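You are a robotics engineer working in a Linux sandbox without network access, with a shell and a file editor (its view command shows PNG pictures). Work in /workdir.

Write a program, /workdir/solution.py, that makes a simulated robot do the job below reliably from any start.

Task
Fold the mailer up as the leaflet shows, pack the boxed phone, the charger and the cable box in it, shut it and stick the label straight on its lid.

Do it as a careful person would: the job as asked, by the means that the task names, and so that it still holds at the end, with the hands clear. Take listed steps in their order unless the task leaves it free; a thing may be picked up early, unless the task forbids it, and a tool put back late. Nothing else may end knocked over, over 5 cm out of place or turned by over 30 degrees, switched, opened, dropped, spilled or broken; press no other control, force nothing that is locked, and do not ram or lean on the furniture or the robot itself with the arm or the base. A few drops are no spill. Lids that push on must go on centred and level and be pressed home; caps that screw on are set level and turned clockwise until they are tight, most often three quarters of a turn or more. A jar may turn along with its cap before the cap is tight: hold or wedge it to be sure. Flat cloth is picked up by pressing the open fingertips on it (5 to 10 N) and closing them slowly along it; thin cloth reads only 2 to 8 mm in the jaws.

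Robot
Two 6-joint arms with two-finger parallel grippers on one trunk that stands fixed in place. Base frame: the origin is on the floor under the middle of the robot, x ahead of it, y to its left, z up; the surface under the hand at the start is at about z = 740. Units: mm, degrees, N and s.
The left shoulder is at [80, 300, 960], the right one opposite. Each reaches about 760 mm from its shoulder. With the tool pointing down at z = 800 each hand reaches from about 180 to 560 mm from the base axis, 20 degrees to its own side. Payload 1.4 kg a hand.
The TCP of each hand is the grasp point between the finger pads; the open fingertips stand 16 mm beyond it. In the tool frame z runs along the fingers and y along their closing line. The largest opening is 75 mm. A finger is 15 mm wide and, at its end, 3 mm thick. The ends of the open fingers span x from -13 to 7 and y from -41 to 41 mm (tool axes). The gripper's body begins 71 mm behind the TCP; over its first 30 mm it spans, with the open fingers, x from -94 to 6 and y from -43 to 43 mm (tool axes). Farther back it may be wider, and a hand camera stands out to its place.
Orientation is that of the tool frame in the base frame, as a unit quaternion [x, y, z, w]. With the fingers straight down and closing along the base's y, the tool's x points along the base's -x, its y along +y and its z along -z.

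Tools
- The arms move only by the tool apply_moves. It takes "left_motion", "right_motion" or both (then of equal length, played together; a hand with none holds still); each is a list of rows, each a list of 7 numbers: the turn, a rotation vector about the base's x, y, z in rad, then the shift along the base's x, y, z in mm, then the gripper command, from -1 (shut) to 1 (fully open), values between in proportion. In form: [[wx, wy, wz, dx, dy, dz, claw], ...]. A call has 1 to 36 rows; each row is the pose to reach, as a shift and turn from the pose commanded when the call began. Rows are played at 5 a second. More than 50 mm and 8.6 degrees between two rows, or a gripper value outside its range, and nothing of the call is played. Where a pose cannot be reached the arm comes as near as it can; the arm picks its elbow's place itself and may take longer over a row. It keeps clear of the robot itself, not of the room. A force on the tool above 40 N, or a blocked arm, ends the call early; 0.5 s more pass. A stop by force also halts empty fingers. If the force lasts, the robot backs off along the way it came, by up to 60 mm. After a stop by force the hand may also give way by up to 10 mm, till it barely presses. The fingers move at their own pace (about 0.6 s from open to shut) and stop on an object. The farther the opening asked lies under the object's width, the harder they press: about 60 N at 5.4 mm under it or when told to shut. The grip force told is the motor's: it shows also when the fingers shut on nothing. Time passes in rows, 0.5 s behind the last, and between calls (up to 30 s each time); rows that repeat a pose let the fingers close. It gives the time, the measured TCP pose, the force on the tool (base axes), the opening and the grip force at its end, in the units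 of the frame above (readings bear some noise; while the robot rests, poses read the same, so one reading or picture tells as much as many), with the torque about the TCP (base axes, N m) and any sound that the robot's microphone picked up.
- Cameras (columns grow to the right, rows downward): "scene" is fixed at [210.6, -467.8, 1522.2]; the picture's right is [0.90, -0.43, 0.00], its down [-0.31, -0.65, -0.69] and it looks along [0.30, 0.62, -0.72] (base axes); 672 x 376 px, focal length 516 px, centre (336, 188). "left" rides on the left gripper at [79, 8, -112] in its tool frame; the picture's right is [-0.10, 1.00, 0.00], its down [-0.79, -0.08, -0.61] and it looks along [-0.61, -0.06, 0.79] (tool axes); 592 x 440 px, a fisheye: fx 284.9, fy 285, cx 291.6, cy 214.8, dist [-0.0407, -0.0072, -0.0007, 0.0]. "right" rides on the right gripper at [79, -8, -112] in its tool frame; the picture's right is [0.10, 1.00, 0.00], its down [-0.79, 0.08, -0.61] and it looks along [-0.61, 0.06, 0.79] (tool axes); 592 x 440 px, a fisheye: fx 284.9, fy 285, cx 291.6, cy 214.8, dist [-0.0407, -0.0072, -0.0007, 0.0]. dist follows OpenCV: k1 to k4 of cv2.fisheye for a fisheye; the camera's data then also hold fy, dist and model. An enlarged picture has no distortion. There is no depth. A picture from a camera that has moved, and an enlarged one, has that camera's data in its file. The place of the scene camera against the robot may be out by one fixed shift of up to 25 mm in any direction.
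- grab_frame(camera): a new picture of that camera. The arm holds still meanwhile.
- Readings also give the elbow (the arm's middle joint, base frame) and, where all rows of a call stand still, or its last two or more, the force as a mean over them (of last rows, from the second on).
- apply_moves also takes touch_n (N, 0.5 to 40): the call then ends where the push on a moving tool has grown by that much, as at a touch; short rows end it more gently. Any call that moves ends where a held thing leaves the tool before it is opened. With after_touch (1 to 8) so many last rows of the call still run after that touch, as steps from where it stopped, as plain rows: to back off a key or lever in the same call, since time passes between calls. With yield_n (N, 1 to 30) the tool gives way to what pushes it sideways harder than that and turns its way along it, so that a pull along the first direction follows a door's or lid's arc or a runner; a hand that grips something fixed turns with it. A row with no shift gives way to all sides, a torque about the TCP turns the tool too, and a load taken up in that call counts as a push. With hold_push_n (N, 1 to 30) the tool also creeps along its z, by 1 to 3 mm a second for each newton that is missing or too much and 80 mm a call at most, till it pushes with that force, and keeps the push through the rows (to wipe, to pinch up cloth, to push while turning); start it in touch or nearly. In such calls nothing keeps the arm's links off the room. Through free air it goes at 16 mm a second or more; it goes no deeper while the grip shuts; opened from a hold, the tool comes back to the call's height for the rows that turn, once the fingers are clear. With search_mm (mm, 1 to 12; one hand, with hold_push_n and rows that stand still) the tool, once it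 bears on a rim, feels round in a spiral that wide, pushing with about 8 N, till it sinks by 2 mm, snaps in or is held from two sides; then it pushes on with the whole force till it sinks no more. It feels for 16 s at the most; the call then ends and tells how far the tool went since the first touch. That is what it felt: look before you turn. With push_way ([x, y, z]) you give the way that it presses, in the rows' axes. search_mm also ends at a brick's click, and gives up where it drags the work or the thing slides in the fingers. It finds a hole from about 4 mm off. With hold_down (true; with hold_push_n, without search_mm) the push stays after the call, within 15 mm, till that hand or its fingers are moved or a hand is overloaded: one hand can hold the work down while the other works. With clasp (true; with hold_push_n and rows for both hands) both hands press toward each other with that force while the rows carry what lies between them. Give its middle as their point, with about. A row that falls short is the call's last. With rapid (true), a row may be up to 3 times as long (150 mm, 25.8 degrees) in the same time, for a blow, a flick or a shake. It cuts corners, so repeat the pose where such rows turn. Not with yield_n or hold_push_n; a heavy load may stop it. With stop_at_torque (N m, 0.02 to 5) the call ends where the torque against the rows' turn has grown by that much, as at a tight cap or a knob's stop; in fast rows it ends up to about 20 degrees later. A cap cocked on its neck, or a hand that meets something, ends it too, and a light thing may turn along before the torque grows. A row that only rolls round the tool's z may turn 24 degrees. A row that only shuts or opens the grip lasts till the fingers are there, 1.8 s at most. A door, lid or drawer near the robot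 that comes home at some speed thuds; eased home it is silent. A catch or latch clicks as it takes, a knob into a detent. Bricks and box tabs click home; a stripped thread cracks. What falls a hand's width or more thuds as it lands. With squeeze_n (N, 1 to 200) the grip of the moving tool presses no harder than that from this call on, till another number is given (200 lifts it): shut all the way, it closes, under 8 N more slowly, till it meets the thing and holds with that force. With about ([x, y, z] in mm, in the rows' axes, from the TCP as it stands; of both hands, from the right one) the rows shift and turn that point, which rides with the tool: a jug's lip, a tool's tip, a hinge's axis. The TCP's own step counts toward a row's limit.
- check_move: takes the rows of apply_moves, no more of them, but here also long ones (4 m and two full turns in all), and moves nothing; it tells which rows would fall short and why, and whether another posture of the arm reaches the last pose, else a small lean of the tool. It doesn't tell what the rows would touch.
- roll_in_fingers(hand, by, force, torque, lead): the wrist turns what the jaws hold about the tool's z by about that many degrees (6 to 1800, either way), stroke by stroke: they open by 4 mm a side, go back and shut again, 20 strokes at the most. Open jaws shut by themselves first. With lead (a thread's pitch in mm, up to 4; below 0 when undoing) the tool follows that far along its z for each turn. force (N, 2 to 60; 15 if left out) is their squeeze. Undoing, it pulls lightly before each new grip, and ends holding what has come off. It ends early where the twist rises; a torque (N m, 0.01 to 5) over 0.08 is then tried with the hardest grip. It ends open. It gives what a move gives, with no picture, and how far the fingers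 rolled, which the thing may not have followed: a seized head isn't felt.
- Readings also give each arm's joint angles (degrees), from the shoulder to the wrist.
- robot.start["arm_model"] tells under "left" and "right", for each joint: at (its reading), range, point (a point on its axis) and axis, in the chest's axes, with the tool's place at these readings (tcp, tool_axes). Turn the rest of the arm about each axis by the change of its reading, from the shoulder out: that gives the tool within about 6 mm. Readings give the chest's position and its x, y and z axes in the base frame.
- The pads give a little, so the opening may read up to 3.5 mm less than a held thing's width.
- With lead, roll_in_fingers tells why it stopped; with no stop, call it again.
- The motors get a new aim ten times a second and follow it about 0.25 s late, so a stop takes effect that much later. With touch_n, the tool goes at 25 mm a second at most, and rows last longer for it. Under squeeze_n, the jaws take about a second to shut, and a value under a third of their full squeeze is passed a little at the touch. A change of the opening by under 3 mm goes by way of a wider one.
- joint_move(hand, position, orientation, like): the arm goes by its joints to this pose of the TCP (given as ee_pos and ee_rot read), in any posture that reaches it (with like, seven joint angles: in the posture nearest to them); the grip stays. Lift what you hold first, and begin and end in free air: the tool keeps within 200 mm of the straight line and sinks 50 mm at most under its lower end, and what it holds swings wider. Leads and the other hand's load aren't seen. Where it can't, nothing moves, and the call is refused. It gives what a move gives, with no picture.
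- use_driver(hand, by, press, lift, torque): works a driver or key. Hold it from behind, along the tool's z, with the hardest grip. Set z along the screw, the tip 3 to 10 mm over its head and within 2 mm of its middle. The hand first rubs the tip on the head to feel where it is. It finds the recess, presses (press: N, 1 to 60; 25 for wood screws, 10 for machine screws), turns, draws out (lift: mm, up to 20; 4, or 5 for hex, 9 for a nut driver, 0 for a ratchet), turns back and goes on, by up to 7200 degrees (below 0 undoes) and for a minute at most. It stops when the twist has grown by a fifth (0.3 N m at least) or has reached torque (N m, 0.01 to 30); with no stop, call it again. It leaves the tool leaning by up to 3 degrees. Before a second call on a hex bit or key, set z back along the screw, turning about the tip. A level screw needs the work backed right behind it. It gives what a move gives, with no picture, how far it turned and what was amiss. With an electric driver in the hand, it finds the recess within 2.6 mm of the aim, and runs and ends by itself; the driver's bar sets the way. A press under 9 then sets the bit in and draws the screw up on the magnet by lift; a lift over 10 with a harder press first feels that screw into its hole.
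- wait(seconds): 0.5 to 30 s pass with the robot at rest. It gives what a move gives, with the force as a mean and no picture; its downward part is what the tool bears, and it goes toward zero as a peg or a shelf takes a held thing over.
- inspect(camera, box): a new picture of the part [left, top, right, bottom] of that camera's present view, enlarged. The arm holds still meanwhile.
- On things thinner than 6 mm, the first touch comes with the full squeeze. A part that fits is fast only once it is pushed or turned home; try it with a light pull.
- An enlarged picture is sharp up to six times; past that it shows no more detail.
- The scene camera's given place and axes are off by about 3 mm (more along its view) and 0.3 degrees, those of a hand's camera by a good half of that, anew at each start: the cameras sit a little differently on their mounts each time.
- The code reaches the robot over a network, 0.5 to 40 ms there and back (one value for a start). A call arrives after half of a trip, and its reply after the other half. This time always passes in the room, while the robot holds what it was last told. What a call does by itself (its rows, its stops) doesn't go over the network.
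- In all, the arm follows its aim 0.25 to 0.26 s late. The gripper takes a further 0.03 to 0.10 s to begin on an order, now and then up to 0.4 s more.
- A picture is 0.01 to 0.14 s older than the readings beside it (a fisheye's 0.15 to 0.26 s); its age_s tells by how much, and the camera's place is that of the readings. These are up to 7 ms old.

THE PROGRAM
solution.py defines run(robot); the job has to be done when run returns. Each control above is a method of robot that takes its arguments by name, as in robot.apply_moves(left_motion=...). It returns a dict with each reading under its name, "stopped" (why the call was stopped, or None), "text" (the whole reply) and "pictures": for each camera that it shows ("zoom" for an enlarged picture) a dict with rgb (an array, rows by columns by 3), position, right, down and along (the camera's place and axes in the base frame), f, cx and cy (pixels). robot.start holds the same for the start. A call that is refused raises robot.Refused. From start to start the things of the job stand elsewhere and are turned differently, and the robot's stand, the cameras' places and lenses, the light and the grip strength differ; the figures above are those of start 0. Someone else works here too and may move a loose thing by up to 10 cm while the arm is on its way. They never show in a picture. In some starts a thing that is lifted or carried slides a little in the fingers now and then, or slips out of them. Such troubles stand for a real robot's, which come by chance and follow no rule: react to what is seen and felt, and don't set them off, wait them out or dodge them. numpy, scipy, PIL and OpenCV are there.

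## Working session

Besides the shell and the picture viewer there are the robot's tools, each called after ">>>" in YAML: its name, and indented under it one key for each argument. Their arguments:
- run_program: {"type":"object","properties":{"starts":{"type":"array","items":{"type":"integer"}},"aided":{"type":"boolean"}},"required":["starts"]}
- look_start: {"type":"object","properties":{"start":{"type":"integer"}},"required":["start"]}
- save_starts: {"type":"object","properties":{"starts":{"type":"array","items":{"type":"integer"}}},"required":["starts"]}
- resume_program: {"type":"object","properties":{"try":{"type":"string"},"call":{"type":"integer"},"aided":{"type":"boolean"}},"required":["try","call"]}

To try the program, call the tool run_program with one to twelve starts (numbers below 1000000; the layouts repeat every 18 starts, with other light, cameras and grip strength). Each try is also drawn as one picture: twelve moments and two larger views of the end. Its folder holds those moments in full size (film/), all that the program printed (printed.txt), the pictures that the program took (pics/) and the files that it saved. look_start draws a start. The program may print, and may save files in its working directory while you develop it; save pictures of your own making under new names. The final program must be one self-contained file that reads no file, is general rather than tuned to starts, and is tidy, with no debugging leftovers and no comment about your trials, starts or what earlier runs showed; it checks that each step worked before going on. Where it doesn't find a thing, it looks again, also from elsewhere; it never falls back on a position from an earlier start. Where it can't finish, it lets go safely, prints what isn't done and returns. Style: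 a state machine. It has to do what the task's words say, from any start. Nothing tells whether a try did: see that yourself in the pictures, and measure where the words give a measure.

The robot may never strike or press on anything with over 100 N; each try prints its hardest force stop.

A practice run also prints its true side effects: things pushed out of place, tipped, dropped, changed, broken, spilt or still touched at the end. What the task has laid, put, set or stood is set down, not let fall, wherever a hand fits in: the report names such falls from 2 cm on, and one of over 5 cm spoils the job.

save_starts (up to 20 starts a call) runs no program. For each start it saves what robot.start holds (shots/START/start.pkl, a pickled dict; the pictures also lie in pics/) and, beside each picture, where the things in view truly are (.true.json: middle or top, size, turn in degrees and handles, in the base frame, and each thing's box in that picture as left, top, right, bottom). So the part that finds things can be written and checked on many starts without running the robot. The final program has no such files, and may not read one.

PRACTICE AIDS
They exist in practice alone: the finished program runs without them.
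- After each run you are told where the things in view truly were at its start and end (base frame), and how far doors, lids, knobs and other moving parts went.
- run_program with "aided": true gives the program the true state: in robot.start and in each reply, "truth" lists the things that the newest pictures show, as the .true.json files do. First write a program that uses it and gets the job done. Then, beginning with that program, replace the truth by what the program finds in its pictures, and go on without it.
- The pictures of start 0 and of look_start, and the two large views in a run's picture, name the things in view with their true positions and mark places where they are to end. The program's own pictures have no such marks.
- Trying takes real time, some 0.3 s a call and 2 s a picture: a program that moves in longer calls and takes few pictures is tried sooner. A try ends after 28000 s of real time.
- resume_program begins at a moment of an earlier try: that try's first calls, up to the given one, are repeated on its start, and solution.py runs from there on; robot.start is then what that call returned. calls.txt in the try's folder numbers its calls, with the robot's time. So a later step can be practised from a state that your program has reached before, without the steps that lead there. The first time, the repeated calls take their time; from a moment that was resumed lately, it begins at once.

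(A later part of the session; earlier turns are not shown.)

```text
truly, at the end (base frame, mm): label middle [365.0, -94.0, 800.0], turned -97.0 degrees; mailer right wall top middle [351.0, -162.0, 801.0], turned to 81.4 degrees (shut 90.0, open 0.0); mailer right outer wall middle [351.0, -165.0, 771.0], turned to 89.6 degrees (shut 90.0, open 0.0); mailer right front ear middle [317.0, -159.0, 772.0], turned to 89.5 degrees (shut 90.0, open 0.0); mailer right lid wing middle [352.0, -154.0, 776.0], turned to 89.0 degrees (shut 90.0, open 0.0); mailer right inner wall middle [351.0, -158.0, 773.0], turned to 97.8 degrees (shut 90.0, open 0.0); label feeder middle [471.0, -379.0, 777.0], turned -97.0 degrees; mailer lid middle [360.0, -69.0, 798.0], turned to 91.1 degrees (shut 90.0, open 0.0); mailer tuck flap middle [305.0, -64.0, 770.0], turned to 88.4 degrees (shut 90.0, open 0.0); mailer front wall middle [300.0, -64.0, 771.0], turned to 85.4 degrees (shut 90.0, open 0.0); mailer back wall middle [416.0, -75.0, 771.0], turned to 91.3 degrees (shut 90.0, open 0.0); mailer left wall top middle [368.0, 23.0, 801.0], turned to 80.7 degrees (shut 90.0, open 0.0); mailer left front ear middle [334.0, 27.0, 772.0], turned to 89.5 degrees (shut 90.0, open 0.0); mailer left outer wall middle [369.0, 27.0, 771.0], turned to 89.6 degrees (shut 90.0, open 0.0); air blower middle [207.0, -548.0, 797.0], turned -90.0 degrees; mailer left inner wall middle [368.0, 20.0, 773.0], turned to 98.5 degrees (shut 90.0, open 0.0)
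truly, parts that move: mailer back wall turns from 90 (shut) to 0 (open) degrees: -0 at the start, -0 to 162.3 on the way, 91.3 at the end; mailer right back ear turns from 90 (shut) to 0 (open) degrees: 0 at the start, -77.9 to 146.4 on the way, 89.5 at the end; mailer right outer wall turns from 90 (shut) to 0 (open) degrees: -0 at the start, -0 to 90.4 on the way, 89.6 at the end; mailer lid turns from 90 (shut) to 0 (open) degrees: -0 at the start, -53.3 to 91.1 on the way, 91.1 at the end; mailer right lid wing turns from 90 (shut) to 0 (open) degrees: 0 at the start, -0.2 to 141.1 on the way, 89 at the end; mailer right wall top turns from 90 (shut) to 0 (open) degrees: 0 at the start, 0 to 98.1 on the way, 81.4 at the end; mailer right inner wall turns from 90 (shut) to 0 (open) degrees: 0 at the start, 0 to 108.8 on the way, 97.8 at the end; mailer left wall top turns from 90 (shut) to 0 (open) degrees: 0 at the start, 0 to 99 on the way, 80.7 at the end
   0 s survey
  23 s lift_flap
  92 s raise_back
       raise_back failed: the move was stopped in row 5 (right hand): the force on the tool passed its limit at 40 N (the readings are from after the stop); the commanded pose is now the measured one
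 125 s raise_back
 179 s lift_front
 282 s crimp_back
 341 s raise_front
 407 s crimp_back
 468 s raise_front
 519 s make_side R
 729 s make_side L
 947 s pack phone
 984 s pack phone
 990 s pack charger
       pack failed: the move was stopped in row 9 (left hand): the held thing left the tool; the commanded pose is now the measured one
1023 s pack charger
1061 s pack charger
1067 s pack cable box
1110 s pack cable box
1120 s fold_wing L
1174 s fold_wing R
1261 s shut
1328 s press_lid
1330 s take_label
1369 s lay_label
1401 s smooth_label
The job is done.

start 108: the program ran to its end; ended at 1581 s after 798 calls; force stops 1, the hardest at 40 N; side effects: none; picture: runs/098_start108/film.png
truly, at the start (base frame, mm): mailer middle [318.0, 59.0, 741.0], turned -88.0 degrees; boxed phone middle [319.0, 342.0, 750.0], turned -90.0 degrees; mailer inside top [322.0, 59.0, 743.0], turned -88.0 degrees; charger middle [631.0, 272.0, 753.0], turned 29.0 degrees; cable box middle [474.0, 275.0, 749.0], turned -126.0 degrees; label middle [472.0, -153.0, 815.0], turned -117.0 degrees; mailer right front ear middle [236.0, -61.0, 741.0], turned to -0.0 degrees (shut 90.0, open 0.0); mailer front wall middle [231.0, 57.0, 741.0], turned to 0.0 degrees (shut 90.0, open 0.0); mailer right outer wall middle [322.0, -67.0, 741.0], turned to -0.0 degrees (shut 90.0, open 0.0); mailer right wall top middle [323.0, -100.0, 741.0], turned to 0.0 degrees (shut 90.0, open 0.0); mailer right inner wall middle [324.0, -132.0, 741.0], turned to 0.0 degrees (shut 90.0, open 0.0); mailer right back ear middle [407.0, -57.0, 741.0], turned to 0.0 degrees (shut 90.0, open 0.0); mailer back wall middle [405.0, 62.0, 741.0], turned to -0.0 degrees (shut 90.0, open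 0.0); mailer left inner wall middle [313.0, 250.0, 741.0], turned to 0.0 degrees (shut 90.0, open 0.0); mailer left wall top middle [314.0, 218.0, 741.0], turned to 0.0 degrees (shut 90.0, open 0.0); mailer left outer wall middle [315.0, 185.0, 741.0], turned to -0.0 degrees (shut 90.0, open 0.0)
truly, at the end (base frame, mm): mailer middle [372.0, 53.0, 741.0], turned -90.0 degrees; label middle [377.0, 29.0, 800.0], turned -90.0 degrees; mailer left wall top middle [371.0, 146.0, 801.0], turned to 81.5 degrees (shut 90.0, open 0.0); mailer left outer wall middle [371.0, 149.0, 771.0], turned to 89.6 degrees (shut 90.0, open 0.0); mailer left inner wall middle [371.0, 142.0, 773.0], turned to 97.7 degrees (shut 90.0, open 0.0); air blower middle [257.0, -448.0, 797.0], turned -90.0 degrees; mailer lid middle [372.0, 53.0, 798.0], turned to 91.1 degrees (shut 90.0, open 0.0); dust brush middle [257.0, -514.0, 780.0], turned -90.0 degrees; yellow cloth middle [389.0, -497.0, 760.0], its own corners [[459.0, -534.0, 749.0], [385.0, -497.0, 741.0], [330.0, -509.0, 757.0], [365.0, -438.0, 752.0]], 19% lying open; label feeder middle [508.0, -172.0, 777.0], turned -117.0 degrees; mailer front wall middle [313.0, 52.0, 771.0], turned to 87.5 degrees (shut 90.0, open 0.0); mailer tuck flap middle [317.0, 52.0, 770.0], turned to 88.5 degrees (shut 90.0, open 0.0); mailer right wall top middle [372.0, -41.0, 801.0], turned to 81.4 degrees (shut 90.0, open 0.0); mailer back wall middle [429.0, 53.0, 771.0], turned to 91.3 degrees (shut 90.0, open 0.0); mailer right front ear middle [339.0, -41.0, 771.0], turned to 89.5 degrees (shut 90.0, open 0.0); mailer right outer wall middle [372.0, -44.0, 771.0], turned to 89.6 degrees (shut 90.0, open 0.0)
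truly, parts that move: mailer right front ear turns from 90 (shut) to 0 (open) degrees: -0 at the start, -12.7 to 146.7 on the way, 89.5 at the end; mailer front wall turns from 90 (shut) to 0 (open) degrees: 0 at the start, 0 to 142.5 on the way, 87.5 at the end; mailer right outer wall turns from 90 (shut) to 0 (open) degrees: -0 at the start, -0 to 90.4 on the way, 89.6 at the end; mailer right wall top turns from 90 (shut) to 0 (open) degrees: 0 at the start, 0 to 99.1 on the way, 81.4 at the end; mailer right inner wall turns from 90 (shut) to 0 (open) degrees: 0 at the start, 0 to 107.3 on the way, 97.8 at the end; mailer right back ear turns from 90 (shut) to 0 (open) degrees: 0 at the start, -77.2 to 143.2 on the way, 89.5 at the end; mailer back wall turns from 90 (shut) to 0 (open) degrees: -0 at the start, -0 to 162.2 on the way, 91.3 at the end; mailer left inner wall turns from 90 (shut) to 0 (open) degrees: 0 at the start, 0 to 110.4 on the way, 97.7 at the end
   0 s survey
  23 s lift_flap
 112 s raise_back
       raise_back failed: the move was stopped in row 5 (left hand): the force on the tool passed its limit at 40 N (the readings are from after the stop); the commanded pose is now the measured one
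 144 s raise_back
 200 s lift_front
 291 s crimp_back
 357 s raise_front
 424 s make_side L
 594 s make_side L
 664 s make_side R
 868 s pack phone
 905 s pack phone
 913 s pack charger
 950 s pack charger
 954 s pack cable box
 974 s pack cable box
1008 s pack cable box
1014 s fold_wing L
1066 s fold_wing R
1123 s shut
1184 s shut
       look failed: the mailer is not where or as it should be
1272 s bend_flap
1332 s shut
1391 s press_lid
1394 s take_label
       take_label failed: the fingers have missed the label
1446 s take_label
1490 s lay_label
1525 s smooth_label
The job is done.

start 109: the program ran to its end; ended at 1368 s after 696 calls; force stops 0; side effects: none; picture: runs/098_start109/film.png
truly, at the start (base frame, mm): mailer middle [510.0, -60.0, 741.0], turned 84.0 degrees; boxed phone middle [361.0, 300.0, 750.0], turned -83.0 degrees; mailer inside top [506.0, -60.0, 743.0], turned 84.0 degrees; charger middle [532.0, 230.0, 753.0], turned -24.0 degrees; cable box middle [327.0, 186.0, 749.0], turned 89.0 degrees; label middle [448.0, -365.0, 815.0], turned -105.0 degrees; air blower middle [307.0, -498.0, 797.0], turned -90.0 degrees; dust brush middle [307.0, -564.0, 780.0], turned -90.0 degrees; mailer right lid wing middle [350.0, 65.0, 741.0], turned to 0.0 degrees (shut 90.0, open 0.0); spray bottle middle [307.0, -630.0, 796.0], turned -90.0 degrees; mailer right back ear middle [438.0, 67.0, 741.0], turned to 0.0 degrees (shut 90.0, open 0.0); yellow cloth middle [439.0, -547.0, 760.0], its own corners [[509.0, -584.0, 749.0], [435.0, -547.0, 741.0], [380.0, -559.0, 757.0], [415.0, -488.0, 752.0]], 19% lying open; mailer tuck flap middle [257.0, -32.0, 741.0], turned to -0.0 degrees (shut 90.0, open 0.0); label feeder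 middle [487.0, -376.0, 777.0], turned -105.0 degrees; mailer lid middle [339.0, -41.0, 741.0], turned to -0.0 degrees (shut 90.0, open 0.0); mailer right inner wall middle [532.0, 129.0, 741.0], turned to 0.0 degrees (shut 90.0, open 0.0)
truly, at the end (base frame, mm): mailer middle [398.0, 1.0, 741.0], turned -87.0 degrees; label middle [409.0, -21.0, 800.0], turned -88.0 degrees; mailer right wall top middle [403.0, -92.0, 801.0], turned to 80.7 degrees (shut 90.0, open 0.0); label feeder middle [487.0, -376.0, 777.0], turned -105.0 degrees; mailer right front ear middle [370.0, -93.0, 771.0], turned to 89.5 degrees (shut 90.0, open 0.0); mailer right outer wall middle [404.0, -95.0, 771.0], turned to 89.6 degrees (shut 90.0, open 0.0); mailer left wall top middle [392.0, 95.0, 801.0], turned to 80.4 degrees (shut 90.0, open 0.0); mailer right inner wall middle [403.0, -88.0, 773.0], turned to 98.5 degrees (shut 90.0, open 0.0); mailer right lid wing middle [404.0, -84.0, 776.0], turned to 89.1 degrees (shut 90.0, open 0.0); air blower middle [307.0, -498.0, 797.0], turned -90.0 degrees; mailer left front ear middle [359.0, 92.0, 771.0], turned to 89.5 degrees (shut 90.0, open 0.0); mailer left outer wall middle [392.0, 98.0, 771.0], turned to 89.6 degrees (shut 90.0, open 0.0); mailer left inner wall middle [392.0, 91.0, 773.0], turned to 98.8 degrees (shut 90.0, open 0.0); mailer left lid wing middle [394.0, 87.0, 776.0], turned to 89.0 degrees (shut 90.0, open 0.0); mailer lid middle [399.0, 2.0, 798.0], turned to 92.0 degrees (shut 90.0, open 0.0); mailer front wall middle [339.0, -2.0, 771.0], turned to 87.6 degrees (shut 90.0, open 0.0)
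truly, parts that move: mailer right lid wing turns from 90 (shut) to 0 (open) degrees: 0 at the start, -1.5 to 151.9 on the way, 89.1 at the end; mailer right back ear turns from 90 (shut) to 0 (open) degrees: 0 at the start, -20.9 to 147.7 on the way, 89.5 at the end; mailer tuck flap turns from 90 (shut) to 0 (open) degrees: -0 at the start, -0 to 111.7 on the way, 87.4 at the end; mailer lid turns from 90 (shut) to 0 (open) degrees: -0 at the start, -43.7 to 92.1 on the way, 92 at the end; mailer right inner wall turns from 90 (shut) to 0 (open) degrees: 0 at the start, 0 to 107.4 on the way, 98.5 at the end; mailer left lid wing turns from 90 (shut) to 0 (open) degrees: 0 at the start, 0 to 146.5 on the way, 89 at the end; mailer left back ear turns from 90 (shut) to 0 (open) degrees: 0 at the start, -43.4 to 149.2 on the way, 89.5 at the end; mailer back wall turns from 90 (shut) to 0 (open) degrees: -0 at the start, -0 to 152.6 on the way, 90.3 at the end
   0 s survey
  24 s lift_flap
 186 s raise_back
 237 s lift_front
 333 s crimp_back
 388 s raise_front
 452 s make_side L
 612 s make_side L
 684 s make_side L
 729 s make_side L
 773 s make_side R
 942 s pack phone
 978 s pack phone
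 984 s pack charger
1019 s pack charger
1027 s pack cable box
1060 s pack cable box
1066 s fold_wing L
1119 s fold_wing R
1181 s shut
1256 s press_lid
1258 s take_label
1292 s lay_label
1323 s smooth_label
The job is done.

start 110: the program ran to its end; ended at 1131 s after 593 calls; force stops 0; side effects: none; picture: runs/098_start110/film.png
truly, at the start (base frame, mm): mailer middle [395.0, 84.0, 741.0], turned -125.0 degrees; boxed phone middle [358.0, 349.0, 750.0], turned -47.0 degrees; mailer inside top [398.0, 81.0, 743.0], turned -125.0 degrees; charger middle [566.0, 339.0, 753.0], turned 157.0 degrees; cable box middle [664.0, 366.0, 749.0], turned 148.0 degrees; label middle [375.0, -202.0, 815.0], turned -67.0 degrees; mailer right inner wall middle [285.0, -73.0, 741.0], turned to 0.0 degrees (shut 90.0, open 0.0); mailer right wall top middle [304.0, -47.0, 741.0], turned to 0.0 degrees (shut 90.0, open 0.0); mailer right outer wall middle [323.0, -20.0, 741.0], turned to -0.0 degrees (shut 90.0, open 0.0); mailer right front ear middle [257.0, 36.0, 741.0], turned to -0.0 degrees (shut 90.0, open 0.0); mailer right back ear middle [397.0, -62.0, 741.0], turned to 0.0 degrees (shut 90.0, open 0.0); label feeder middle [413.0, -186.0, 777.0], turned -67.0 degrees; mailer front wall middle [324.0, 133.0, 741.0], turned to 0.0 degrees (shut 90.0, open 0.0); mailer right lid wing middle [476.0, -103.0, 741.0], turned to 0.0 degrees (shut 90.0, open 0.0); mailer left front ear middle [393.0, 230.0, 741.0], turned to -0.0 degrees (shut 90.0, open 0.0); mailer back wall middle [466.0, 34.0, 741.0], turned to -0.0 degrees (shut 90.0, open 0.0)
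truly, at the end (base frame, mm): mailer middle [364.0, 149.0, 741.0], turned -105.0 degrees; boxed phone middle [357.0, 350.0, 750.0], turned -48.0 degrees; mailer inside top [368.0, 148.0, 743.0], turned -105.0 degrees; charger middle [577.0, 350.0, 753.0], turned 148.0 degrees; cable box middle [664.0, 366.0, 749.0], turned 148.0 degrees; label middle [375.0, -202.0, 815.0], turned -67.0 degrees; mailer left wall top middle [387.0, 239.0, 800.0], turned to 92.9 degrees (shut 90.0, open 0.0); mailer left lid wing middle [467.0, 233.0, 853.0], turned to 0.6 degrees (shut 90.0, open 0.0); mailer left front ear middle [355.0, 248.0, 771.0], turned to 89.5 degrees (shut 90.0, open 0.0); mailer left outer wall middle [388.0, 243.0, 771.0], turned to 89.5 degrees (shut 90.0, open 0.0); mailer left inner wall middle [386.0, 236.0, 771.0], turned to 86.4 degrees (shut 90.0, open 0.0); air blower middle [307.0, -398.0, 797.0], turned -90.0 degrees; mailer left back ear middle [418.0, 231.0, 769.0], turned to 89.5 degrees (shut 90.0, open 0.0); mailer front wall middle [307.0, 164.0, 771.0], turned to 87.9 degrees (shut 90.0, open 0.0); mailer lid middle [440.0, 129.0, 852.0], turned to -25.2 degrees (shut 90.0, open 0.0); label feeder middle [413.0, -186.0, 777.0], turned -67.0 degrees
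truly, parts that move: mailer right inner wall turns from 90 (shut) to 0 (open) degrees: 0 at the start, 0 to 88.6 on the way, 45.9 at the end; mailer right wall top turns from 90 (shut) to 0 (open) degrees: 0 at the start, 0 to 99.5 on the way, 58 at the end; mailer right outer wall turns from 90 (shut) to 0 (open) degrees: -0 at the start, -0.4 to 90.5 on the way, 51.5 at the end; mailer right front ear turns from 90 (shut) to 0 (open) degrees: -0 at the start, -12.2 to 138.1 on the way, 85.1 at the end; mailer right back ear turns from 90 (shut) to 0 (open) degrees: 0 at the start, -75.9 to 153.7 on the way, 89.2 at the end; mailer front wall turns from 90 (shut) to 0 (open) degrees: 0 at the start, 0 to 142.2 on the way, 87.9 at the end; mailer right lid wing turns from 90 (shut) to 0 (open) degrees: 0 at the start, -1.2 to 0.3 on the way, -0.9 at the end; mailer left front ear turns from 90 (shut) to 0 (open) degrees: -0 at the start, -12.2 to 138.7 on the way, 89.5 at the end
   0 s survey
  23 s lift_flap
 111 s raise_back
 164 s lift_front
 241 s crimp_back
       crimp_back failed: the right arm cannot reach [525.  38. 949.]
 258 s crimp_back
 359 s raise_front
 419 s make_side L
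 622 s seat_side L
 654 s make_side R
 861 s make_side R
 901 s make_side R
 942 s make_side R
 988 s make_side R
1035 s make_side R
1075 s make_side R
Not done: folding the right side, packing the phone, packing the charger, packing the cable box, shutting the mailer, sticking the label on.

start 111: the program ran to its end; ended at 1477 s after 771 calls; force stops 0; side effects: none; picture: runs/098_start111/film.png
truly, at the start (base frame, mm): mailer middle [318.0, 62.0, 741.0], turned -132.0 degrees; boxed phone middle [343.0, 277.0, 750.0], turned -75.0 degrees; mailer inside top [321.0, 60.0, 743.0], turned -132.0 degrees; charger middle [567.0, 153.0, 753.0], turned 17.0 degrees; cable box middle [552.0, 239.0, 749.0], turned 54.0 degrees; label middle [305.0, -404.0, 815.0], turned -71.0 degrees; mailer right outer wall middle [233.0, -31.0, 741.0], turned to -0.0 degrees (shut 90.0, open 0.0); mailer right back ear middle [302.0, -83.0, 741.0], turned to 0.0 degrees (shut 90.0, open 0.0); mailer right wall top middle [211.0, -55.0, 741.0], turned to 0.0 degrees (shut 90.0, open 0.0); mailer right inner wall middle [189.0, -79.0, 741.0], turned to 0.0 degrees (shut 90.0, open 0.0); mailer back wall middle [383.0, 4.0, 741.0], turned to -0.0 degrees (shut 90.0, open 0.0); mailer right front ear middle [175.0, 33.0, 741.0], turned to -0.0 degrees (shut 90.0, open 0.0); mailer left front ear middle [334.0, 208.0, 741.0], turned to -0.0 degrees (shut 90.0, open 0.0); mailer right lid wing middle [374.0, -133.0, 741.0], turned to 0.0 degrees (shut 90.0, open 0.0); mailer left outer wall middle [403.0, 156.0, 741.0], turned to -0.0 degrees (shut 90.0, open 0.0); mailer front wall middle [254.0, 121.0, 741.0], turned to 0.0 degrees (shut 90.0, open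 0.0)
truly, at the end (base frame, mm): mailer middle [372.0, 28.0, 741.0], turned -88.0 degrees; label middle [378.0, 14.0, 800.0], turned -88.0 degrees; label feeder middle [344.0, -391.0, 777.0], turned -71.0 degrees; mailer left wall top middle [370.0, 121.0, 801.0], turned to 80.7 degrees (shut 90.0, open 0.0); mailer left front ear middle [336.0, 120.0, 771.0], turned to 89.5 degrees (shut 90.0, open 0.0); mailer left outer wall middle [370.0, 124.0, 771.0], turned to 89.6 degrees (shut 90.0, open 0.0); mailer left inner wall middle [370.0, 117.0, 773.0], turned to 98.5 degrees (shut 90.0, open 0.0); mailer left lid wing middle [374.0, 113.0, 776.0], turned to 89.0 degrees (shut 90.0, open 0.0); mailer right wall top middle [375.0, -65.0, 801.0], turned to 80.3 degrees (shut 90.0, open 0.0); mailer right front ear middle [341.0, -66.0, 771.0], turned to 89.5 degrees (shut 90.0, open 0.0); mailer right outer wall middle [375.0, -69.0, 771.0], turned to 89.6 degrees (shut 90.0, open 0.0); mailer right inner wall middle [375.0, -62.0, 773.0], turned to 98.9 degrees (shut 90.0, open 0.0); mailer right lid wing middle [378.0, -57.0, 776.0], turned to 89.0 degrees (shut 90.0, open 0.0); air blower middle [207.0, -498.0, 797.0], turned -90.0 degrees; mailer lid middle [376.0, 28.0, 798.0], turned to 94.1 degrees (shut 90.0, open 0.0); mailer front wall middle [313.0, 26.0, 771.0], turned to 86.6 degrees (shut 90.0, open 0.0)
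truly, parts that move: mailer right outer wall turns from 90 (shut) to 0 (open) degrees: -0 at the start, -0 to 90.4 on the way, 89.6 at the end; mailer right back ear turns from 90 (shut) to 0 (open) degrees: 0 at the start, -77.6 to 144.2 on the way, 89.5 at the end; mailer right wall top turns from 90 (shut) to 0 (open) degrees: 0 at the start, 0 to 98.1 on the way, 80.3 at the end; mailer right inner wall turns from 90 (shut) to 0 (open) degrees: 0 at the start, 0 to 109.9 on the way, 98.9 at the end; mailer back wall turns from 90 (shut) to 0 (open) degrees: -0 at the start, -0.1 to 162.3 on the way, 88.2 at the end; mailer right front ear turns from 90 (shut) to 0 (open) degrees: -0 at the start, -12.5 to 141.4 on the way, 89.5 at the end; mailer left front ear turns from 90 (shut) to 0 (open) degrees: -0 at the start, -12.5 to 147.7 on the way, 89.5 at the end; mailer right lid wing turns from 90 (shut) to 0 (open) degrees: 0 at the start, 0 to 141.8 on the way, 89 at the end
   0 s survey
  23 s lift_flap
  84 s raise_back
 136 s lift_front
       lift_front failed: the move fell short
 185 s lift_front
 259 s crimp_back
 319 s raise_front
 379 s raise_front
 439 s raise_front
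 498 s make_side L
 634 s make_side L
 726 s make_side R
 911 s pack phone
 948 s pack phone
 956 s pack charger
       pack failed: the left arm cannot reach [569. 144. 826.]
1018 s pack charger
1058 s pack charger
1063 s pack cable box
1097 s pack cable box
1103 s fold_wing L
1154 s fold_wing L
1198 s fold_wing R
1260 s shut
1335 s press_lid
1338 s take_label
1393 s lay_label
1428 s smooth_label
The job is done.
```

```bash
cd /workdir; cmp solution.py old/solution_final_1752.py && echo same; python -m py_compile solution.py && echo ok; wc -l solution.py; grep -nE "truth|open\(|imwrite|pickle" solution.py | head
```

```text
same
ok
3173 solution.py
```

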